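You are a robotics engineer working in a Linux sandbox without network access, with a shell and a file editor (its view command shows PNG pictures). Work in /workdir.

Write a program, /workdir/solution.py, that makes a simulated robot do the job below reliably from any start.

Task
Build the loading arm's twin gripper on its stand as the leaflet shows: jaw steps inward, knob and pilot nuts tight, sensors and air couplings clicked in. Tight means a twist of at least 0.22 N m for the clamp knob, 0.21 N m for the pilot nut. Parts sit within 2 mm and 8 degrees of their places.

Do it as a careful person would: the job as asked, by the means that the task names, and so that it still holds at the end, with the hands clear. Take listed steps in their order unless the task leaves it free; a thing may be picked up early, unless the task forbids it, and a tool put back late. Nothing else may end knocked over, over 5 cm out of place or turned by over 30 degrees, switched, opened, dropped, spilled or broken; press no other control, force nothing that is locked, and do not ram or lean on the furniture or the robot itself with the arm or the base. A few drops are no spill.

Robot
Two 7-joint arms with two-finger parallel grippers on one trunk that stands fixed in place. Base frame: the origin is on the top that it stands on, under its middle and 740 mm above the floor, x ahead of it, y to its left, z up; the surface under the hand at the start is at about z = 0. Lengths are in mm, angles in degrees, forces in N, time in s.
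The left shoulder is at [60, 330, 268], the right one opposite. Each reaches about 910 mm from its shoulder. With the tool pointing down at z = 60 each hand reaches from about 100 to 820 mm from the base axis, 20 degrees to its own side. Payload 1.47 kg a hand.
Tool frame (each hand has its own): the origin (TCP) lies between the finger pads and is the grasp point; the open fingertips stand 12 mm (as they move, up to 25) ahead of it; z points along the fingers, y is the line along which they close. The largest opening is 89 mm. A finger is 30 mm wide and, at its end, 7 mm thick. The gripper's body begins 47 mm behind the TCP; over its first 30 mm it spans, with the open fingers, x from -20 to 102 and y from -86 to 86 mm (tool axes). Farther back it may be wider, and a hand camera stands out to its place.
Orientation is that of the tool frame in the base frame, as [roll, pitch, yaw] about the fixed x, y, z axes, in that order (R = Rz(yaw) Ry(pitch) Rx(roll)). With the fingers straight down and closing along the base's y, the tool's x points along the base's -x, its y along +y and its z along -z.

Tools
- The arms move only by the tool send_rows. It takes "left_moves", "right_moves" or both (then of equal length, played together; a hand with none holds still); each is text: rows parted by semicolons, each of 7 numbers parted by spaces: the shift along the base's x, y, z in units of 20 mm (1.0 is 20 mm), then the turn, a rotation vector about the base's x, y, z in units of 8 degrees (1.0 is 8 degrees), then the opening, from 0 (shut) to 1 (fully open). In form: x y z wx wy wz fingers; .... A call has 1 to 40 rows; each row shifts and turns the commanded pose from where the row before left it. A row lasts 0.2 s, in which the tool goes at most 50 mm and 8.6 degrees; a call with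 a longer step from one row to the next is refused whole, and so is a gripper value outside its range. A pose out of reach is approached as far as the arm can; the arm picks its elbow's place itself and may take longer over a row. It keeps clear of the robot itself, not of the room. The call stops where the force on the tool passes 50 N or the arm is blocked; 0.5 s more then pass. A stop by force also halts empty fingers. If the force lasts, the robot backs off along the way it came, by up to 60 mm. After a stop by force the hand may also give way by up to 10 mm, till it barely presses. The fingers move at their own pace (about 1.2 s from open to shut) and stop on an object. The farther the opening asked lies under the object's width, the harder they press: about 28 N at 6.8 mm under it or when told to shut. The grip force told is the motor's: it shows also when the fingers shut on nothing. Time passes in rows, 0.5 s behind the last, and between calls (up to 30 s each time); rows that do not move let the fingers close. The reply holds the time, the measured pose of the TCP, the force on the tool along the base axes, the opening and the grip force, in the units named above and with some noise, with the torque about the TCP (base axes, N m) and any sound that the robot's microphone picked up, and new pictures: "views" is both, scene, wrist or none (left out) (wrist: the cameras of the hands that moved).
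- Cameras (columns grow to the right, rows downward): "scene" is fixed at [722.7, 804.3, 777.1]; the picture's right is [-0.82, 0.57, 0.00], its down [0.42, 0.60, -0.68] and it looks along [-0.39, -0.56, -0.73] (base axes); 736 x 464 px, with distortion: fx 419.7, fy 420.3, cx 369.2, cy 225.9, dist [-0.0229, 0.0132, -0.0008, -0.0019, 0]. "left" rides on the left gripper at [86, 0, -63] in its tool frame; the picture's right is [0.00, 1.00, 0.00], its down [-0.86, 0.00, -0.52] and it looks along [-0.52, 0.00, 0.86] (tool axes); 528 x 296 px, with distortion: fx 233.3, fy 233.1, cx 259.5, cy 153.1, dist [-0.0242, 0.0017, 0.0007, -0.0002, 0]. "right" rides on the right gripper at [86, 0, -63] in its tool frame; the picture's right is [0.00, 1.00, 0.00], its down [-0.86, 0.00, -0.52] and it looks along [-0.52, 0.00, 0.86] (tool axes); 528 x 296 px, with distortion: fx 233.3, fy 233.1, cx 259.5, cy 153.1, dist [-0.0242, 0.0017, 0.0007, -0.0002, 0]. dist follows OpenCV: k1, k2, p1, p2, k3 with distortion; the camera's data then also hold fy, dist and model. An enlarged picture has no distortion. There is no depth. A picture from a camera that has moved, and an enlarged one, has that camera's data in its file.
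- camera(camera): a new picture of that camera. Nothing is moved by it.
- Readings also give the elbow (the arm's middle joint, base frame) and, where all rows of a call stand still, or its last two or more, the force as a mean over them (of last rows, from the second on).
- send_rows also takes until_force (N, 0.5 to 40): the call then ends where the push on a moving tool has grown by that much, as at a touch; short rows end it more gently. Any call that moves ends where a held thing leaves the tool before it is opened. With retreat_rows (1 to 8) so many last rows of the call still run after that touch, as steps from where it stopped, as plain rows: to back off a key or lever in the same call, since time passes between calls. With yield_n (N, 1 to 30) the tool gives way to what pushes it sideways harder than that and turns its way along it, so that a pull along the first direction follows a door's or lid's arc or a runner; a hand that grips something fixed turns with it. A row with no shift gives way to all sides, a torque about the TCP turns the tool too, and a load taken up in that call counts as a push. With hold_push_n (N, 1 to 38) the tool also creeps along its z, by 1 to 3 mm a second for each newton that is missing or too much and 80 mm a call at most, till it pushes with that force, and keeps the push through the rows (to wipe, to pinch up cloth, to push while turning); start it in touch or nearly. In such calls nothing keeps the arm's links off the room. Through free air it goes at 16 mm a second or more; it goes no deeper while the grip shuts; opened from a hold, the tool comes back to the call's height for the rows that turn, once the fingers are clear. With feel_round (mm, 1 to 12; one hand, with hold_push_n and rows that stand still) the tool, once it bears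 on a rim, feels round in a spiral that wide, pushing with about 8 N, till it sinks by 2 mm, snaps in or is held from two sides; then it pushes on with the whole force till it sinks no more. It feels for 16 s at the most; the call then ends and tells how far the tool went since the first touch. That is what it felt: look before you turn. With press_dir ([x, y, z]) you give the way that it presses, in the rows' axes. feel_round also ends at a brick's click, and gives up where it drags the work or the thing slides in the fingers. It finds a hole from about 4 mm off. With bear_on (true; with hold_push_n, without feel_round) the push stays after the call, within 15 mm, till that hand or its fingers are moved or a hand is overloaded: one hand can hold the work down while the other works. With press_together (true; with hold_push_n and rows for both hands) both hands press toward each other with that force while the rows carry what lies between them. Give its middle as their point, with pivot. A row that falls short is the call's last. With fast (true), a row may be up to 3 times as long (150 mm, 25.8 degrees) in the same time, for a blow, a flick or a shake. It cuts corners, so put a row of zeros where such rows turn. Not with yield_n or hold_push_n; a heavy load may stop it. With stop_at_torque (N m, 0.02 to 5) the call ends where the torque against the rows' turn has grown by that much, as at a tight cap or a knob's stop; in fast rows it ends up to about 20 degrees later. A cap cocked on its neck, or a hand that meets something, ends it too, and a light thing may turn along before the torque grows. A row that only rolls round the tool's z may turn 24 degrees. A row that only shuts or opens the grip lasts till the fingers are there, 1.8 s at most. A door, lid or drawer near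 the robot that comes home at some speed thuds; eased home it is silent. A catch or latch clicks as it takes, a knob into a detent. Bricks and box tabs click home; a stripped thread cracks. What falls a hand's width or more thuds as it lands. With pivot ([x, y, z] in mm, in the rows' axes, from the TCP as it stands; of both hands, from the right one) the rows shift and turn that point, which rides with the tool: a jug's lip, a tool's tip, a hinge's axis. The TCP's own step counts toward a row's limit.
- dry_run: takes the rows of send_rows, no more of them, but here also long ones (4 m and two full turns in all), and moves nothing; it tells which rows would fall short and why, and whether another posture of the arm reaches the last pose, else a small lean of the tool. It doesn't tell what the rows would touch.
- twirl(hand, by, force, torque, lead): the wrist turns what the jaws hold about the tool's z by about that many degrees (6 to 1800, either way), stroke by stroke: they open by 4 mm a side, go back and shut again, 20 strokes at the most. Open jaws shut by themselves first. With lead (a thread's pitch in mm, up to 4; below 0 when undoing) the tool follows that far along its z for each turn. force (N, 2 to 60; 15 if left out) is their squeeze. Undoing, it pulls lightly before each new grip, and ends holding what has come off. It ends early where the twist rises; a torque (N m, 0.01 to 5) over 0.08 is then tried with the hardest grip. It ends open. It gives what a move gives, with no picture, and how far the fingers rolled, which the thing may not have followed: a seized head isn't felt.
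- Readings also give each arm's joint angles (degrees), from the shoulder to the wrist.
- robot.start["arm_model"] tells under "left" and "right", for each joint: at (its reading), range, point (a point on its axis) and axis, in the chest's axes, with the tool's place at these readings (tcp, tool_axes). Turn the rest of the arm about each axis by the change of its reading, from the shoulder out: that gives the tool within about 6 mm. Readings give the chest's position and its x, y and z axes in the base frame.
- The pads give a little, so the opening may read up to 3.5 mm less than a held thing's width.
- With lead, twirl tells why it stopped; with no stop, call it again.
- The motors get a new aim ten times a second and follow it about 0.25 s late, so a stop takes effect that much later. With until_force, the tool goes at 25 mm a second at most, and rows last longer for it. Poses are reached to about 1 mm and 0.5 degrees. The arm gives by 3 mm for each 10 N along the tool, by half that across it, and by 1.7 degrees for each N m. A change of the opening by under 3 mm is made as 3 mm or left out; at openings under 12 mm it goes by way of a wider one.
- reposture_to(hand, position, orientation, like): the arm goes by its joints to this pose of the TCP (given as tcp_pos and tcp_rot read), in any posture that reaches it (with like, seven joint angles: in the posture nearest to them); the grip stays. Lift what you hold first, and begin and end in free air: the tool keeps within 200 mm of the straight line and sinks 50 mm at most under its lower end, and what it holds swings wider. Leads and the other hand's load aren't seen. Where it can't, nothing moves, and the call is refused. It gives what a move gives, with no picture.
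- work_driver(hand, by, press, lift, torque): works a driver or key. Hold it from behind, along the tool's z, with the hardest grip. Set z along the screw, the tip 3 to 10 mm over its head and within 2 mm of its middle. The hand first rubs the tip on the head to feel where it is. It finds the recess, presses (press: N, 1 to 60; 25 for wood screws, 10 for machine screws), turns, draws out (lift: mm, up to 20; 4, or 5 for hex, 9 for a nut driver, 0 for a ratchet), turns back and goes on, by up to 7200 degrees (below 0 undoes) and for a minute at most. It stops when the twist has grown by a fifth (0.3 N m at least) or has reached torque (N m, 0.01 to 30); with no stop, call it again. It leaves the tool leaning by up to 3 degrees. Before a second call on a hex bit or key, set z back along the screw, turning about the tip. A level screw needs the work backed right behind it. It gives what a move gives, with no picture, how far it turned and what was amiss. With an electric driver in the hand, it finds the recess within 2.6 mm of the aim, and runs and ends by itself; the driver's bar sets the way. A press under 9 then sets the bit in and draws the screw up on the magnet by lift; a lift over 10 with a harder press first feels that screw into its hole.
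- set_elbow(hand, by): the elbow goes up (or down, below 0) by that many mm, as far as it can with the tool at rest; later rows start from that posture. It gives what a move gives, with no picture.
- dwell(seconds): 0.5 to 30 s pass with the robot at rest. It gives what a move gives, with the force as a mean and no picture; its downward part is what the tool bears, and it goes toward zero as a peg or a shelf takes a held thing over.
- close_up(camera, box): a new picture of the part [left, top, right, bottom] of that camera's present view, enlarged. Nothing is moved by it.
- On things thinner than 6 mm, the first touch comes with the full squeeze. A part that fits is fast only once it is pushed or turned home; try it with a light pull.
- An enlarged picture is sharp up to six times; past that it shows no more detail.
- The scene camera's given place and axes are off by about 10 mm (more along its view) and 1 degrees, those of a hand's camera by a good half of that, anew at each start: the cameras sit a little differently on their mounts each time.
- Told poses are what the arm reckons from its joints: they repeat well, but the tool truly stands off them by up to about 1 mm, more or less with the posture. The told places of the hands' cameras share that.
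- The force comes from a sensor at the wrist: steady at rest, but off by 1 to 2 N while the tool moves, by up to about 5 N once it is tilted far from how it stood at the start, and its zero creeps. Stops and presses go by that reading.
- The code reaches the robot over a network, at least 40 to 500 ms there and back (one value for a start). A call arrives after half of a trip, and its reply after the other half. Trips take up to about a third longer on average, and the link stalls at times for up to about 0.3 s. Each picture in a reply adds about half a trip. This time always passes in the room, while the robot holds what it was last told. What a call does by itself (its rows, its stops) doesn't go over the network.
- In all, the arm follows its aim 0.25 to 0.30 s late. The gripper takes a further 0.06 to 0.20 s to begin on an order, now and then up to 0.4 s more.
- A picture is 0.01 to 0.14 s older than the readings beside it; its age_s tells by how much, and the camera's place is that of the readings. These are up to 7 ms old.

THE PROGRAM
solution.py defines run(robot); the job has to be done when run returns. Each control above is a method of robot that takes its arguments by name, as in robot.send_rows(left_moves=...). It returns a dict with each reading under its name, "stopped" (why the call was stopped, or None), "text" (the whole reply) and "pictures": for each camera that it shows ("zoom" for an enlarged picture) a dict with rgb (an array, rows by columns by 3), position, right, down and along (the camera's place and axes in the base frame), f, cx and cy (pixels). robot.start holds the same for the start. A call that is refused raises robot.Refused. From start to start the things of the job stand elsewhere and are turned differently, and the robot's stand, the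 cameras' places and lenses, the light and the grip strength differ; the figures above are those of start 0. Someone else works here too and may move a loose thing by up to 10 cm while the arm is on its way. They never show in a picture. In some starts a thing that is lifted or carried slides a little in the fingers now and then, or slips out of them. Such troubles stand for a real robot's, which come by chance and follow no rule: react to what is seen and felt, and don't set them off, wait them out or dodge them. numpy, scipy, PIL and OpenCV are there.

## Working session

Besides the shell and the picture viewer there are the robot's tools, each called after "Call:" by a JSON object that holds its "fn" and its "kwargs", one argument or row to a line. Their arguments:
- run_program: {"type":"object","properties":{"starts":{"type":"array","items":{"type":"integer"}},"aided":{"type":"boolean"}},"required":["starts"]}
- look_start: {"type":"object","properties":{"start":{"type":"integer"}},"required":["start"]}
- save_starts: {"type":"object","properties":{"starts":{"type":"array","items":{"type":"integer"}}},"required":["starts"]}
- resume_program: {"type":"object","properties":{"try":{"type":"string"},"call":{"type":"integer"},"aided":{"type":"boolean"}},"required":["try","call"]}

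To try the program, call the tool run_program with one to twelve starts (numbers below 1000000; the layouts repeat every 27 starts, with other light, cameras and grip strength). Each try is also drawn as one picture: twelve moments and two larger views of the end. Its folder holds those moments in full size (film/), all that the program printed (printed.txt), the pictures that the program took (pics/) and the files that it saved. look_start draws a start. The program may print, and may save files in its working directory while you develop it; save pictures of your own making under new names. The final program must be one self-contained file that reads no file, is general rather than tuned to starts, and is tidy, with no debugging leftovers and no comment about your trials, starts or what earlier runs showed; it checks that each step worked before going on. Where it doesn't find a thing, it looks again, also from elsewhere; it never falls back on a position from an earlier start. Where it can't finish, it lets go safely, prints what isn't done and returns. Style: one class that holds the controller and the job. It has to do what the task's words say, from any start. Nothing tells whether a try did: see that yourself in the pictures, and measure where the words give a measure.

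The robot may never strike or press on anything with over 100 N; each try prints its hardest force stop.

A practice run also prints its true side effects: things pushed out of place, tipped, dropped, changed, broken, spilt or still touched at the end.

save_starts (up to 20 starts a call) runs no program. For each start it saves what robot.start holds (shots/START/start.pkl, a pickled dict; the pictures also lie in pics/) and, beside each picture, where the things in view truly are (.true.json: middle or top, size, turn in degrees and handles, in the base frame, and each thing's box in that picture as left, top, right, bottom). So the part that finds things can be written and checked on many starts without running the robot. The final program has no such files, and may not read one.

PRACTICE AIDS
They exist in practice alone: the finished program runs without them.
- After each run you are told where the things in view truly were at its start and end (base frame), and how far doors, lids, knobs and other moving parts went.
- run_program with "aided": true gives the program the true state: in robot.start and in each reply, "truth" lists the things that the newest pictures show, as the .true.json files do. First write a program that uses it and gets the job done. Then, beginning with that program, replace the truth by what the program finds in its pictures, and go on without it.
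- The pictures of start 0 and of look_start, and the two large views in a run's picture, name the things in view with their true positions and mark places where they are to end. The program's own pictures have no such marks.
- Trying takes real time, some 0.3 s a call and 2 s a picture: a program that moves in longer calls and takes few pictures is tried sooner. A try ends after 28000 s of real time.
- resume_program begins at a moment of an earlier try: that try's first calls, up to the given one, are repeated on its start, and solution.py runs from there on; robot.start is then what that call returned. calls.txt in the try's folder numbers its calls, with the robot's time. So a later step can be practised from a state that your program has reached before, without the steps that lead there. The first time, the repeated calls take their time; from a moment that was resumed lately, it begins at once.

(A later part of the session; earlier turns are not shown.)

Call:
{"fn": "run_program", "kwargs": {
  "starts": [21,26,22,23,6029,6025,6012,6020,6002,6017,6028,6033],
  "aided": true
}}

```text
start 21: the program ran to its end; ended at 168 s after 95 calls; force stops 0; side effects: none; picture: runs/028_start21/film.png
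truly, at the start (base frame, mm): carrier bar middle [467.0, 99.0, 55.0], turned -135.0 degrees; gripper body middle [349.0, 531.0, 18.0], turned -169.0 degrees; wedge piston middle [642.0, 312.0, 23.0], turned 6.0 degrees; jaw cover middle [630.0, 497.0, 12.0], turned 56.0 degrees; stepped jaw middle [319.0, -199.0, 15.0], turned 4.0 degrees; stepped jaw middle [156.0, 97.0, 15.0], turned -169.0 degrees; stepped jaw middle [201.0, 215.0, 15.0], turned -55.0 degrees; gripper body middle [291.0, 345.0, 18.0], turned 174.0 degrees; wedge piston middle [730.0, 326.0, 23.0], turned -41.0 degrees; jaw cover middle [539.0, 399.0, 12.0], turned 35.0 degrees; stepped jaw middle [292.0, 45.0, 15.0], turned 104.0 degrees; stepped jaw middle [127.0, 163.0, 15.0], turned -4.0 degrees; stepped jaw middle [361.0, -187.0, 15.0], turned 129.0 degrees; clamp knob middle [330.0, -280.0, 16.0], turned 125.0 degrees; pilot nut middle [445.0, 175.0, 11.0], turned 92.0 degrees; jaw sensor middle [78.0, 200.0, 7.0], turned 125.0 degrees
truly, at the end (base frame, mm): carrier bar middle [368.0, 198.0, 71.0], turned -135.0 degrees; gripper body middle [349.0, 531.0, 18.0], turned -169.0 degrees; wedge piston middle [642.0, 312.0, 23.0], turned 6.0 degrees; jaw cover middle [630.0, 497.0, 12.0], turned 56.0 degrees; stepped jaw middle [319.0, -199.0, 15.0], turned 4.0 degrees; stepped jaw middle [156.0, 97.0, 15.0], turned -169.0 degrees; stepped jaw middle [201.0, 215.0, 15.0], turned -55.0 degrees; gripper body middle [291.0, 345.0, 18.0], turned 174.0 degrees; wedge piston middle [730.0, 326.0, 23.0], turned -41.0 degrees; jaw cover middle [539.0, 399.0, 12.0], turned 35.0 degrees; stepped jaw middle [292.0, 45.0, 15.0], turned 104.0 degrees; stepped jaw middle [127.0, 163.0, 15.0], turned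 -4.0 degrees; stepped jaw middle [361.0, -187.0, 15.0], turned 129.0 degrees; clamp knob middle [330.0, -280.0, 16.0], turned 125.0 degrees; pilot nut middle [445.0, 175.0, 11.0], turned 92.0 degrees; jaw sensor middle [78.0, 200.0, 7.0], turned 125.0 degrees
95 Not fitted: knob, body, body, piston, piston, jaw, jaw, jaw, jaw, jaw,
built 1 () t 167.9 real 418 cpu 57 MB 211

start 26: the program ran to its end; ended at 168 s after 95 calls; force stops 0; side effects: none; picture: runs/028_start26/film.png
truly, at the start (base frame, mm): carrier bar middle [467.0, 170.0, 55.0], turned -135.0 degrees; gripper body middle [692.0, 607.0, 18.0], turned -147.0 degrees; wedge piston middle [729.0, 431.0, 23.0], turned -4.0 degrees; jaw cover middle [344.0, 494.0, 12.0], turned 134.0 degrees; stepped jaw middle [286.0, 392.0, 15.0], turned 50.0 degrees; stepped jaw middle [63.0, 57.0, 15.0], turned 85.0 degrees; stepped jaw middle [149.0, 65.0, 15.0], turned -101.0 degrees; gripper body middle [588.0, 354.0, 18.0], turned -36.0 degrees; wedge piston middle [518.0, 409.0, 23.0], turned 5.0 degrees; jaw cover middle [745.0, 290.0, 12.0], turned 5.0 degrees; stepped jaw middle [303.0, 354.0, 15.0], turned -102.0 degrees; stepped jaw middle [404.0, 14.0, 15.0], turned 115.0 degrees; stepped jaw middle [108.0, 212.0, 15.0], turned -36.0 degrees; clamp knob middle [328.0, -132.0, 16.0], turned -65.0 degrees; pilot nut middle [158.0, 264.0, 11.0], turned 75.0 degrees; jaw sensor middle [329.0, -20.0, 7.0], turned -96.0 degrees
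truly, at the end (base frame, mm): carrier bar middle [368.0, 268.0, 71.0], turned -135.0 degrees; gripper body middle [692.0, 607.0, 18.0], turned -147.0 degrees; wedge piston middle [729.0, 431.0, 23.0], turned -4.0 degrees; jaw cover middle [344.0, 494.0, 12.0], turned 134.0 degrees; stepped jaw middle [286.0, 392.0, 15.0], turned 50.0 degrees; stepped jaw middle [63.0, 57.0, 15.0], turned 85.0 degrees; stepped jaw middle [149.0, 65.0, 15.0], turned -101.0 degrees; gripper body middle [588.0, 354.0, 18.0], turned -36.0 degrees; wedge piston middle [518.0, 409.0, 23.0], turned 5.0 degrees; jaw cover middle [745.0, 290.0, 12.0], turned 5.0 degrees; stepped jaw middle [303.0, 354.0, 15.0], turned -102.0 degrees; stepped jaw middle [404.0, 14.0, 15.0], turned 115.0 degrees; stepped jaw middle [108.0, 212.0, 15.0], turned -36.0 degrees; pilot nut middle [158.0, 264.0, 11.0], turned 75.0 degrees; air coupling middle [187.0, 175.0, 8.0], turned 41.0 degrees; pilot nut middle [236.0, -72.0, 11.0], turned -142.0 degrees
95 Not fitted: knob, body, body, piston, piston, jaw, jaw, jaw, jaw, jaw,
built 1 () t 168.2 real 439 cpu 63 MB 211

start 22: the program ran to its end; ended at 207 s after 101 calls; force stops 0; side effects: none; picture: runs/028_start22/film.png
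truly, at the start (base frame, mm): carrier bar middle [410.0, 250.0, 55.0], turned -90.0 degrees; gripper body middle [168.0, 496.0, 18.0], turned -162.0 degrees; wedge piston middle [364.0, 443.0, 23.0], turned -170.0 degrees; jaw cover middle [70.0, 613.0, 12.0], turned -177.0 degrees; stepped jaw middle [304.0, 60.0, 15.0], turned -113.0 degrees; stepped jaw middle [535.0, -2.0, 15.0], turned -57.0 degrees; stepped jaw middle [408.0, -3.0, 15.0], turned -60.0 degrees; gripper body middle [359.0, 571.0, 18.0], turned -145.0 degrees; wedge piston middle [317.0, 448.0, 23.0], turned 87.0 degrees; jaw cover middle [462.0, 471.0, 12.0], turned 100.0 degrees; stepped jaw middle [334.0, 103.0, 15.0], turned -116.0 degrees; stepped jaw middle [188.0, 214.0, 15.0], turned -33.0 degrees; stepped jaw middle [427.0, -155.0, 15.0], turned -20.0 degrees; clamp knob middle [604.0, -31.0, 16.0], turned 22.0 degrees; jaw sensor middle [200.0, 56.0, 7.0], turned 159.0 degrees; air coupling middle [555.0, -215.0, 8.0], turned -69.0 degrees
truly, at the end (base frame, mm): carrier bar middle [270.0, 250.0, 71.0], turned -90.0 degrees; gripper body middle [168.0, 496.0, 18.0], turned -162.0 degrees; wedge piston middle [364.0, 443.0, 23.0], turned -170.0 degrees; jaw cover middle [70.0, 613.0, 12.0], turned -177.0 degrees; stepped jaw middle [304.0, 60.0, 15.0], turned -113.0 degrees; stepped jaw middle [535.0, -2.0, 15.0], turned -57.0 degrees; stepped jaw middle [408.0, -3.0, 15.0], turned -60.0 degrees; gripper body middle [359.0, 571.0, 18.0], turned -145.0 degrees; wedge piston middle [317.0, 448.0, 23.0], turned 87.0 degrees; jaw cover middle [462.0, 471.0, 12.0], turned 100.0 degrees; stepped jaw middle [334.0, 103.0, 15.0], turned -116.0 degrees; stepped jaw middle [188.0, 214.0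, 15.0], turned -33.0 degrees; stepped jaw middle [427.0, -155.0, 15.0], turned -20.0 degrees; clamp knob middle [604.0, -31.0, 16.0], turned 22.0 degrees; jaw sensor middle [200.0, 56.0, 7.0], turned 159.0 degrees; air coupling middle [555.0, -215.0, 8.0], turned -69.0 degrees
101 Not fitted: knob, body, body, piston, piston, jaw, jaw, jaw, jaw, jaw,
built 1 () t 205.9 real 472 cpu 65 MB 207

start 23: the program ran to its end; ended at 179 s after 107 calls; force stops 0; side effects: none; picture: runs/028_start23/film.png
truly, at the start (base frame, mm): carrier bar middle [410.0, 250.0, 55.0], turned -90.0 degrees; wedge piston middle [439.0, 605.0, 23.0], turned 14.0 degrees; jaw cover middle [276.0, 645.0, 12.0], turned -11.0 degrees; stepped jaw middle [417.0, -111.0, 15.0], turned 163.0 degrees; stepped jaw middle [340.0, 67.0, 15.0], turned -165.0 degrees; stepped jaw middle [255.0, -246.0, 15.0], turned 51.0 degrees; gripper body middle [22.0, 559.0, 18.0], turned 61.0 degrees; wedge piston middle [194.0, 633.0, 23.0], turned -34.0 degrees; jaw cover middle [312.0, 504.0, 12.0], turned 42.0 degrees; stepped jaw middle [467.0, 320.0, 15.0], turned 99.0 degrees; stepped jaw middle [524.0, -82.0, 15.0], turned -172.0 degrees; stepped jaw middle [351.0, -243.0, 15.0], turned -118.0 degrees; clamp knob middle [473.0, -113.0, 16.0], turned -80.0 degrees; pilot nut middle [572.0, -141.0, 11.0], turned 64.0 degrees; jaw sensor middle [216.0, 67.0, 7.0], turned -174.0 degrees; air coupling middle [338.0, 113.0, 8.0], turned -6.0 degrees
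truly, at the end (base frame, mm): carrier bar middle [270.0, 250.0, 71.0], turned -90.0 degrees; gripper body middle [193.0, 492.0, 18.0], turned 108.0 degrees; wedge piston middle [439.0, 605.0, 23.0], turned 14.0 degrees; jaw cover middle [276.0, 645.0, 12.0], turned -11.0 degrees; stepped jaw middle [417.0, -111.0, 15.0], turned 163.0 degrees; stepped jaw middle [340.0, 67.0, 15.0], turned -165.0 degrees; stepped jaw middle [255.0, -246.0, 15.0], turned 51.0 degrees; gripper body middle [22.0, 559.0, 18.0], turned 61.0 degrees; wedge piston middle [194.0, 633.0, 23.0], turned -34.0 degrees; jaw cover middle [312.0, 504.0, 12.0], turned 42.0 degrees; stepped jaw middle [467.0, 320.0, 15.0], turned 99.0 degrees; stepped jaw middle [524.0, -82.0, 15.0], turned -172.0 degrees; stepped jaw middle [351.0, -243.0, 15.0], turned -118.0 degrees; clamp knob middle [473.0, -113.0, 16.0], turned -80.0 degrees; pilot nut middle [572.0, -141.0, 11.0], turned 64.0 degrees; jaw sensor middle [216.0, 67.0, 7.0], turned -174.0 degrees
107 Not fitted: knob, body, body, piston, piston, jaw, jaw, jaw, jaw, jaw,
built 1 () t 178.5 real 460 cpu 72 MB 208

start 6029: the program ran to its end; ended at 249 s after 117 calls; force stops 0; side effects: none; picture: runs/028_start6029/film.png
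truly, at the start (base frame, mm): carrier bar middle [440.0, 223.0, 50.0], turned 45.0 degrees; gripper body middle [383.0, 620.0, 18.0], turned -83.0 degrees; wedge piston middle [481.0, 522.0, 23.0], turned 73.0 degrees; jaw cover middle [677.0, 459.0, 12.0], turned -23.0 degrees; stepped jaw middle [365.0, 378.0, 15.0], turned 35.0 degrees; stepped jaw middle [62.0, -159.0, 15.0], turned 57.0 degrees; stepped jaw middle [282.0, 4.0, 15.0], turned -109.0 degrees; gripper body middle [517.0, 441.0, 18.0], turned 86.0 degrees; wedge piston middle [617.0, 288.0, 23.0], turned 122.0 degrees; jaw cover middle [231.0, 476.0, 12.0], turned 70.0 degrees; stepped jaw middle [37.0, 125.0, 15.0], turned 144.0 degrees; stepped jaw middle [447.0, 93.0, 15.0], turned 18.0 degrees; clamp knob middle [127.0, 102.0, 16.0], turned -126.0 degrees; pilot nut middle [514.0, 124.0, 11.0], turned 43.0 degrees; jaw sensor middle [156.0, -8.0, 7.0], turned -73.0 degrees; jaw sensor middle [293.0, -149.0, 7.0], turned -63.0 degrees
truly, at the end (base frame, mm): carrier bar middle [333.0, 233.0, 71.0], turned -135.0 degrees; gripper body middle [383.0, 620.0, 18.0], turned -83.0 degrees; wedge piston middle [481.0, 522.0, 23.0], turned 73.0 degrees; jaw cover middle [677.0, 459.0, 12.0], turned -23.0 degrees; stepped jaw middle [366.0, 378.0, 15.0], turned 36.0 degrees; stepped jaw middle [62.0, -159.0, 15.0], turned 57.0 degrees; gripper body middle [517.0, 441.0, 18.0], turned 86.0 degrees; wedge piston middle [617.0, 288.0, 23.0], turned 122.0 degrees; jaw cover middle [231.0, 476.0, 12.0], turned 70.0 degrees; stepped jaw middle [37.0, 125.0, 15.0], turned 144.0 degrees; stepped jaw middle [447.0, 93.0, 15.0], turned 18.0 degrees; clamp knob middle [127.0, 102.0, 16.0], turned -126.0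 degrees; pilot nut middle [514.0, 124.0, 11.0], turned 43.0 degrees; jaw sensor middle [156.0, -8.0, 7.0], turned -73.0 degrees; jaw sensor middle [293.0, -149.0, 7.0], turned -63.0 degrees; air coupling middle [366.0, -8.0, 8.0], turned -3.0 degrees
91 Setback: the bar has slid in the fingers.
117 Not fitted: knob, body, body, piston, piston, jaw, jaw, jaw, jaw, jaw,
built 1 () t 248.6 real 556 cpu 74 MB 207

start 6025: the program ran to its end; ended at 157 s after 89 calls; force stops 0; side effects: none; picture: runs/028_start6025/film.png
truly, at the start (base frame, mm): carrier bar middle [533.0, 83.0, 50.0], turned -134.0 degrees; gripper body middle [504.0, 385.0, 18.0], turned 47.0 degrees; wedge piston middle [523.0, 524.0, 23.0], turned 39.0 degrees; jaw cover middle [601.0, 277.0, 12.0], turned 138.0 degrees; stepped jaw middle [392.0, 125.0, 15.0], turned 118.0 degrees; stepped jaw middle [150.0, 231.0, 15.0], turned 70.0 degrees; stepped jaw middle [384.0, -243.0, 15.0], turned 84.0 degrees; gripper body middle [319.0, 319.0, 18.0], turned 45.0 degrees; wedge piston middle [409.0, 359.0, 23.0], turned 127.0 degrees; jaw cover middle [759.0, 211.0, 12.0], turned -104.0 degrees; stepped jaw middle [490.0, 217.0, 15.0], turned 72.0 degrees; stepped jaw middle [117.0, -93.0, 15.0], turned 42.0 degrees; stepped jaw middle [347.0, -44.0, 15.0], turned -37.0 degrees; clamp knob middle [352.0, -178.0, 16.0], turned -102.0 degrees; pilot nut middle [272.0, -126.0, 11.0], turned 150.0 degrees; jaw sensor middle [134.0, 171.0, 7.0], turned 142.0 degrees
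truly, at the end (base frame, mm): carrier bar middle [368.0, 198.0, 71.0], turned -135.0 degrees; gripper body middle [504.0, 385.0, 18.0], turned 47.0 degrees; wedge piston middle [523.0, 524.0, 23.0], turned 39.0 degrees; jaw cover middle [601.0, 277.0, 12.0], turned 138.0 degrees; stepped jaw middle [392.0, 125.0, 15.0], turned 118.0 degrees; stepped jaw middle [150.0, 231.0, 15.0], turned 70.0 degrees; gripper body middle [319.0, 319.0, 18.0], turned 45.0 degrees; wedge piston middle [409.0, 359.0, 23.0], turned 127.0 degrees; jaw cover middle [759.0, 211.0, 12.0], turned -104.0 degrees; stepped jaw middle [490.0, 217.0, 15.0], turned 72.0 degrees; stepped jaw middle [117.0, -93.0, 15.0], turned 42.0 degrees; pilot nut middle [272.0, -126.0, 11.0], turned 150.0 degrees; jaw sensor middle [134.0, 171.0, 7.0], turned 142.0 degrees; air coupling middle [272.0, 24.0, 8.0], turned 16.0 degrees; pilot nut middle [142.0, 51.0, 11.0], turned 179.0 degrees; jaw sensor middle [256.0, 262.0, 7.0], turned 117.0 degrees
89 Not fitted: knob, body, body, piston, piston, jaw, jaw, jaw, jaw, jaw,
built 1 () t 156.3 real 292 cpu 54 MB 205

start 6012: the program ran to its end; ended at 189 s after 97 calls; force stops 0; side effects: none; picture: runs/028_start6012/film.png
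truly, at the start (base frame, mm): carrier bar middle [483.0, 226.0, 55.0], turned -150.0 degrees; gripper body middle [751.0, 289.0, 18.0], turned 146.0 degrees; wedge piston middle [289.0, 460.0, 23.0], turned -113.0 degrees; jaw cover middle [455.0, 614.0, 12.0], turned 120.0 degrees; stepped jaw middle [290.0, 338.0, 15.0], turned 73.0 degrees; stepped jaw middle [320.0, 98.0, 15.0], turned 152.0 degrees; stepped jaw middle [328.0, 42.0, 15.0], turned 150.0 degrees; gripper body middle [618.0, 604.0, 18.0], turned 45.0 degrees; wedge piston middle [393.0, 392.0, 23.0], turned 24.0 degrees; jaw cover middle [694.0, 493.0, 12.0], turned 126.0 degrees; stepped jaw middle [294.0, -6.0, 15.0], turned 154.0 degrees; stepped jaw middle [449.0, 41.0, 15.0], turned -145.0 degrees; stepped jaw middle [41.0, 79.0, 15.0], turned -170.0 degrees; clamp knob middle [186.0, 361.0, 16.0], turned -76.0 degrees; pilot nut middle [270.0, -57.0, 11.0], turned 127.0 degrees; air coupling middle [251.0, -160.0, 8.0], turned -31.0 degrees
truly, at the end (base frame, mm): carrier bar middle [368.0, 268.0, 71.0], turned -135.0 degrees; gripper body middle [751.0, 289.0, 18.0], turned 146.0 degrees; wedge piston middle [289.0, 460.0, 23.0], turned -113.0 degrees; jaw cover middle [455.0, 614.0, 12.0], turned 120.0 degrees; stepped jaw middle [290.0, 338.0, 15.0], turned 73.0 degrees; stepped jaw middle [320.0, 98.0, 15.0], turned 152.0 degrees; stepped jaw middle [328.0, 42.0, 15.0], turned 150.0 degrees; gripper body middle [618.0, 604.0, 18.0], turned 45.0 degrees; wedge piston middle [393.0, 392.0, 23.0], turned 24.0 degrees; jaw cover middle [694.0, 493.0, 12.0], turned 126.0 degrees; stepped jaw middle [449.0, 41.0, 15.0], turned -145.0 degrees; stepped jaw middle [41.0, 79.0, 15.0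], turned -170.0 degrees; clamp knob middle [186.0, 361.0, 16.0], turned -76.0 degrees; jaw sensor middle [170.0, 191.0, 7.0], turned 147.0 degrees; pilot nut middle [143.0, 54.0, 11.0], turned 138.0 degrees; jaw sensor middle [109.0, 112.0, 7.0], turned -100.0 degrees
97 Not fitted: knob, body, body, piston, piston, jaw, jaw, jaw, jaw, jaw,
built 1 () t 188.2 real 487 cpu 72 MB 207

start 6020: the program ran to its end; ended at 200 s after 103 calls; force stops 0; side effects: none; picture: runs/028_start6020/film.png
truly, at the start (base frame, mm): carrier bar middle [467.0, 170.0, 55.0], turned -135.0 degrees; gripper body middle [692.0, 607.0, 18.0], turned -147.0 degrees; wedge piston middle [729.0, 431.0, 23.0], turned -4.0 degrees; jaw cover middle [344.0, 494.0, 12.0], turned 134.0 degrees; stepped jaw middle [286.0, 392.0, 15.0], turned 50.0 degrees; stepped jaw middle [63.0, 57.0, 15.0], turned 85.0 degrees; gripper body middle [588.0, 354.0, 18.0], turned -36.0 degrees; wedge piston middle [518.0, 409.0, 23.0], turned 5.0 degrees; jaw cover middle [745.0, 290.0, 12.0], turned 5.0 degrees; stepped jaw middle [303.0, 354.0, 15.0], turned -102.0 degrees; stepped jaw middle [404.0, 14.0, 15.0], turned 115.0 degrees; stepped jaw middle [108.0, 212.0, 15.0], turned -36.0 degrees; clamp knob middle [328.0, -132.0, 16.0], turned -65.0 degrees; pilot nut middle [158.0, 264.0, 11.0], turned 75.0 degrees; jaw sensor middle [329.0, -20.0, 7.0], turned -96.0 degrees; pilot nut middle [236.0, -72.0, 11.0], turned -142.0 degrees
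truly, at the end (base frame, mm): carrier bar middle [368.0, 268.0, 71.0], turned -135.0 degrees; gripper body middle [692.0, 607.0, 18.0], turned -147.0 degrees; wedge piston middle [729.0, 431.0, 23.0], turned -4.0 degrees; jaw cover middle [344.0, 494.0, 12.0], turned 134.0 degrees; stepped jaw middle [286.0, 392.0, 15.0], turned 50.0 degrees; stepped jaw middle [63.0, 57.0, 15.0], turned 85.0 degrees; stepped jaw middle [149.0, 65.0, 15.0], turned -101.0 degrees; gripper body middle [588.0, 354.0, 18.0], turned -36.0 degrees; wedge piston middle [518.0, 409.0, 23.0], turned 5.0 degrees; jaw cover middle [745.0, 290.0, 12.0], turned 5.0 degrees; stepped jaw middle [303.0, 354.0, 15.0], turned -102.0 degrees; stepped jaw middle [404.0, 14.0, 15.0], turned 115.0 degrees; stepped jaw middle [108.0, 212.0, 15.0], turned -36.0 degrees; clamp knob middle [328.0, -132.0, 16.0], turned -65.0 degrees; pilot nut middle [158.0, 264.0, 11.0], turned 75.0 degrees; jaw sensor middle [329.0, -20.0, 7.0], turned -96.0 degrees
103 Not fitted: knob, body, body, piston, piston, jaw, jaw, jaw, jaw, jaw,
built 1 () t 200.0 real 465 cpu 72 MB 208

start 6002: the program ran to its end; ended at 168 s after 96 calls; force stops 0; side effects: grip carrier is still touched; picture: runs/028_start6002/film.png
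truly, at the start (base frame, mm): carrier bar middle [440.0, 223.0, 50.0], turned 45.0 degrees; gripper body middle [383.0, 620.0, 18.0], turned -83.0 degrees; wedge piston middle [481.0, 522.0, 23.0], turned 73.0 degrees; jaw cover middle [677.0, 459.0, 12.0], turned -23.0 degrees; stepped jaw middle [365.0, 378.0, 15.0], turned 35.0 degrees; stepped jaw middle [62.0, -159.0, 15.0], turned 57.0 degrees; stepped jaw middle [282.0, 4.0, 15.0], turned -109.0 degrees; gripper body middle [517.0, 441.0, 18.0], turned 86.0 degrees; wedge piston middle [617.0, 288.0, 23.0], turned 122.0 degrees; jaw cover middle [231.0, 476.0, 12.0], turned 70.0 degrees; stepped jaw middle [-8.0, -160.0, 15.0], turned -19.0 degrees; stepped jaw middle [447.0, 93.0, 15.0], turned 18.0 degrees; clamp knob middle [127.0, 102.0, 16.0], turned -126.0 degrees; pilot nut middle [514.0, 124.0, 11.0], turned 43.0 degrees; jaw sensor middle [156.0, -8.0, 7.0], turned -73.0 degrees; air coupling middle [144.0, -178.0, 8.0], turned -48.0 degrees
truly, at the end (base frame, mm): carrier bar middle [332.0, 233.0, 181.0], turned -135.0 degrees; gripper body middle [383.0, 620.0, 18.0], turned -83.0 degrees; wedge piston middle [481.0, 522.0, 23.0], turned 73.0 degrees; jaw cover middle [677.0, 459.0, 12.0], turned -23.0 degrees; stepped jaw middle [365.0, 378.0, 15.0], turned 35.0 degrees; stepped jaw middle [62.0, -159.0, 15.0], turned 57.0 degrees; stepped jaw middle [282.0, 4.0, 15.0], turned -109.0 degrees; gripper body middle [517.0, 441.0, 18.0], turned 86.0 degrees; wedge piston middle [617.0, 288.0, 23.0], turned 122.0 degrees; jaw cover middle [231.0, 476.0, 12.0], turned 70.0 degrees; stepped jaw middle [-8.0, -160.0, 15.0], turned -19.0 degrees; stepped jaw middle [37.0, 125.0, 15.0], turned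 144.0 degrees; stepped jaw middle [447.0, 93.0, 15.0], turned 18.0 degrees; clamp knob middle [127.0, 102.0, 16.0], turned -126.0 degrees; pilot nut middle [514.0, 124.0, 11.0], turned 43.0 degrees; air coupling middle [144.0, -178.0, 8.0], turned -48.0 degrees
95 Setback: the bar has slid in the fingers.
96 Not fitted: bar, knob, body, body, piston, piston, jaw, jaw, jaw, jaw,
.insist(self.fit, kind, seat):
           ~~~~~~~~~~~^^^^^^^^^^^^^^^^^^^^^^
  File "solution.py", line 2460, in insist
    r=GripperBuilder.insist(s,step,*a)
  File "solution.py", line 2325, in insist
    self.recover()
    ~~~~~~~~~~~~^^
  File "solution.py", line 2288, in recover
    self.put_down()
    ~~~~~~~~~~~~~^^
  File "solution.py", line 2090, in put_down
    self.travel([pose_of(spot + 130 * UP, (frame(yaw=yaw) @ self.tool())[:3, :3])
    ~~~~~~~~~~~^^^^^^^^^^^^^^^^^^^^^^^^^^^^^^^^^^^^^^^^^^^^^^^^^^^^^^^^^^^^^^^^^^
                 for spot in self.free_spots(self.hand, kind) for yaw in (0, 60, -60, 120, -120, 180)])
                 ^^^^^^^^^^^^^^^^^^^^^^^^^^^^^^^^^^^^^^^^^^^^^^^^^^^^^^^^^^^^^^^^^^^^^^^^^^^^^^^^^^^^^^
  File "solution.py", line 2436, in travel
    if not r: s.log('NOWAY',g[0][:3,3].round())
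                            ~^^^
IndexError: list index out of range

built 0 () t 168.3 real 468 cpu 73 MB 210

start 6017: the program ran to its end; ended at 174 s after 105 calls; force stops 0; side effects: none; picture: runs/028_start6017/film.png
truly, at the start (base frame, mm): carrier bar middle [410.0, 250.0, 55.0], turned -90.0 degrees; gripper body middle [193.0, 492.0, 18.0], turned 108.0 degrees; wedge piston middle [439.0, 605.0, 23.0], turned 14.0 degrees; jaw cover middle [276.0, 645.0, 12.0], turned -11.0 degrees; stepped jaw middle [417.0, -111.0, 15.0], turned 163.0 degrees; stepped jaw middle [340.0, 67.0, 15.0], turned -165.0 degrees; stepped jaw middle [255.0, -246.0, 15.0], turned 51.0 degrees; gripper body middle [22.0, 559.0, 18.0], turned 61.0 degrees; wedge piston middle [194.0, 633.0, 23.0], turned -34.0 degrees; jaw cover middle [312.0, 504.0, 12.0], turned 42.0 degrees; stepped jaw middle [467.0, 320.0, 15.0], turned 99.0 degrees; stepped jaw middle [524.0, -82.0, 15.0], turned -172.0 degrees; stepped jaw middle [351.0, -243.0, 15.0], turned -118.0 degrees; clamp knob middle [473.0, -113.0, 16.0], turned -80.0 degrees; pilot nut middle [572.0, -141.0, 11.0], turned 64.0 degrees; jaw sensor middle [216.0, 67.0, 7.0], turned -174.0 degrees
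truly, at the end (base frame, mm): carrier bar middle [270.0, 250.0, 71.0], turned -90.0 degrees; gripper body middle [193.0, 492.0, 18.0], turned 108.0 degrees; wedge piston middle [439.0, 605.0, 23.0], turned 14.0 degrees; jaw cover middle [276.0, 645.0, 12.0], turned -11.0 degrees; stepped jaw middle [417.0, -111.0, 15.0], turned 163.0 degrees; stepped jaw middle [340.0, 67.0, 15.0], turned -165.0 degrees; stepped jaw middle [255.0, -246.0, 15.0], turned 51.0 degrees; gripper body middle [22.0, 559.0, 18.0], turned 61.0 degrees; wedge piston middle [194.0, 633.0, 23.0], turned -34.0 degrees; jaw cover middle [312.0, 504.0, 12.0], turned 42.0 degrees; stepped jaw middle [467.0, 320.0, 15.0], turned 99.0 degrees; stepped jaw middle [524.0, -82.0, 15.0], turned -172.0 degrees; stepped jaw middle [351.0, -243.0, 15.0], turned -118.0 degrees; clamp knob middle [473.0, -113.0, 16.0], turned -80.0 degrees; pilot nut middle [572.0, -141.0, 11.0], turned 64.0 degrees; jaw sensor middle [216.0, 67.0, 7.0], turned -174.0 degrees
105 Not fitted: knob, body, body, piston, piston, jaw, jaw, jaw, jaw, jaw,
built 1 () t 173.8 real 485 cpu 77 MB 208

start 6028: the program ran to its end; ended at 154 s after 97 calls; force stops 0; side effects: none; picture: runs/028_start6028/film.png
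truly, at the start (base frame, mm): carrier bar middle [467.0, -170.0, 55.0], turned -45.0 degrees; gripper body middle [176.0, -232.0, 18.0], turned -90.0 degrees; stepped jaw middle [729.0, -226.0, 15.0], turned -117.0 degrees; stepped jaw middle [256.0, -499.0, 15.0], turned 104.0 degrees; stepped jaw middle [552.0, -372.0, 15.0], turned 121.0 degrees; gripper body middle [367.0, -383.0, 18.0], turned -20.0 degrees; jaw cover middle [175.0, 136.0, 12.0], turned 20.0 degrees; stepped jaw middle [548.0, -478.0, 15.0], turned -71.0 degrees; stepped jaw middle [648.0, -267.0, 15.0], turned 140.0 degrees; stepped jaw middle [349.0, -494.0, 15.0], turned 164.0 degrees; clamp knob middle [802.0, -271.0, 16.0], turned 76.0 degrees; pilot nut middle [616.0, -545.0, 11.0], turned 127.0 degrees; jaw sensor middle [764.0, -369.0, 7.0], turned -32.0 degrees; air coupling middle [353.0, -556.0, 8.0], turned -57.0 degrees; pilot nut middle [506.0, -504.0, 11.0], turned 43.0 degrees; jaw sensor middle [447.0, -228.0, 7.0], turned -175.0 degrees
truly, at the end (base frame, mm): carrier bar middle [368.0, -269.0, 71.0], turned -45.0 degrees; gripper body middle [176.0, -232.0, 18.0], turned -90.0 degrees; wedge piston middle [47.0, -102.0, 23.0], turned -73.0 degrees; jaw cover middle [280.0, 23.0, 12.0], turned -174.0 degrees; stepped jaw middle [729.0, -226.0, 15.0], turned -117.0 degrees; stepped jaw middle [256.0, -499.0, 15.0], turned 104.0 degrees; stepped jaw middle [552.0, -372.0, 15.0], turned 121.0 degrees; gripper body middle [367.0, -383.0, 18.0], turned -20.0 degrees; wedge piston middle [186.0, -20.0, 23.0], turned 124.0 degrees; jaw cover middle [175.0, 136.0, 12.0], turned 20.0 degrees; stepped jaw middle [548.0, -478.0, 15.0], turned -71.0 degrees; stepped jaw middle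 [648.0, -267.0, 15.0], turned 140.0 degrees; stepped jaw middle [349.0, -494.0, 15.0], turned 164.0 degrees; clamp knob middle [802.0, -271.0, 16.0], turned 76.0 degrees; pilot nut middle [616.0, -545.0, 11.0], turned 127.0 degrees; jaw sensor middle [764.0, -369.0, 7.0], turned -32.0 degrees
97 Not fitted: knob, body, body, piston, piston, jaw, jaw, jaw, jaw, jaw,
built 1 () t 153.6 real 327 cpu 59 MB 204

start 6033: the program ran to its end; ended at 172 s after 100 calls; force stops 0; side effects: none; picture: runs/028_start6033/film.png
truly, at the start (base frame, mm): carrier bar middle [502.0, 134.0, 55.0], turned -135.0 degrees; gripper body middle [804.0, 422.0, 18.0], turned 12.0 degrees; wedge piston middle [337.0, 417.0, 23.0], turned 77.0 degrees; jaw cover middle [724.0, 481.0, 12.0], turned -173.0 degrees; stepped jaw middle [342.0, -15.0, 15.0], turned -172.0 degrees; stepped jaw middle [390.0, 116.0, 15.0], turned 120.0 degrees; gripper body middle [720.0, 345.0, 18.0], turned 2.0 degrees; wedge piston middle [440.0, 387.0, 23.0], turned 131.0 degrees; jaw cover middle [625.0, 385.0, 12.0], turned -107.0 degrees; stepped jaw middle [388.0, 342.0, 15.0], turned 30.0 degrees; stepped jaw middle [210.0, 335.0, 15.0], turned -80.0 degrees; stepped jaw middle [280.0, 245.0, 15.0], turned 140.0 degrees; clamp knob middle [432.0, -181.0, 16.0], turned 141.0 degrees; pilot nut middle [317.0, 277.0, 11.0], turned -152.0 degrees; jaw sensor middle [347.0, 76.0, 7.0], turned -60.0 degrees; air coupling middle [209.0, 132.0, 8.0], turned 157.0 degrees
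truly, at the end (base frame, mm): carrier bar middle [403.0, 233.0, 71.0], turned -135.0 degrees; gripper body middle [804.0, 422.0, 18.0], turned 12.0 degrees; wedge piston middle [337.0, 417.0, 23.0], turned 77.0 degrees; jaw cover middle [724.0, 481.0, 12.0], turned -173.0 degrees; stepped jaw middle [200.0, -162.0, 15.0], turned 62.0 degrees; stepped jaw middle [342.0, -15.0, 15.0], turned -172.0 degrees; stepped jaw middle [390.0, 116.0, 15.0], turned 120.0 degrees; gripper body middle [720.0, 345.0, 18.0], turned 2.0 degrees; wedge piston middle [440.0, 387.0, 23.0], turned 131.0 degrees; jaw cover middle [625.0, 385.0, 12.0], turned -107.0 degrees; stepped jaw middle [388.0, 342.0, 15.0], turned 30.0 degrees; stepped jaw middle [210.0, 335.0, 15.0], turned -80.0 degrees; stepped jaw middle [280.0, 245.0, 15.0], turned 140.0 degrees; clamp knob middle [432.0, -181.0, 16.0], turned 141.0 degrees; pilot nut middle [317.0, 277.0, 11.0], turned -152.0 degrees; jaw sensor middle [347.0, 76.0, 7.0], turned -60.0 degrees
100 Not fitted: knob, body, body, piston, piston, jaw, jaw, jaw, jaw, jaw,
built 1 () t 172.2 real 413 cpu 57 MB 210
```

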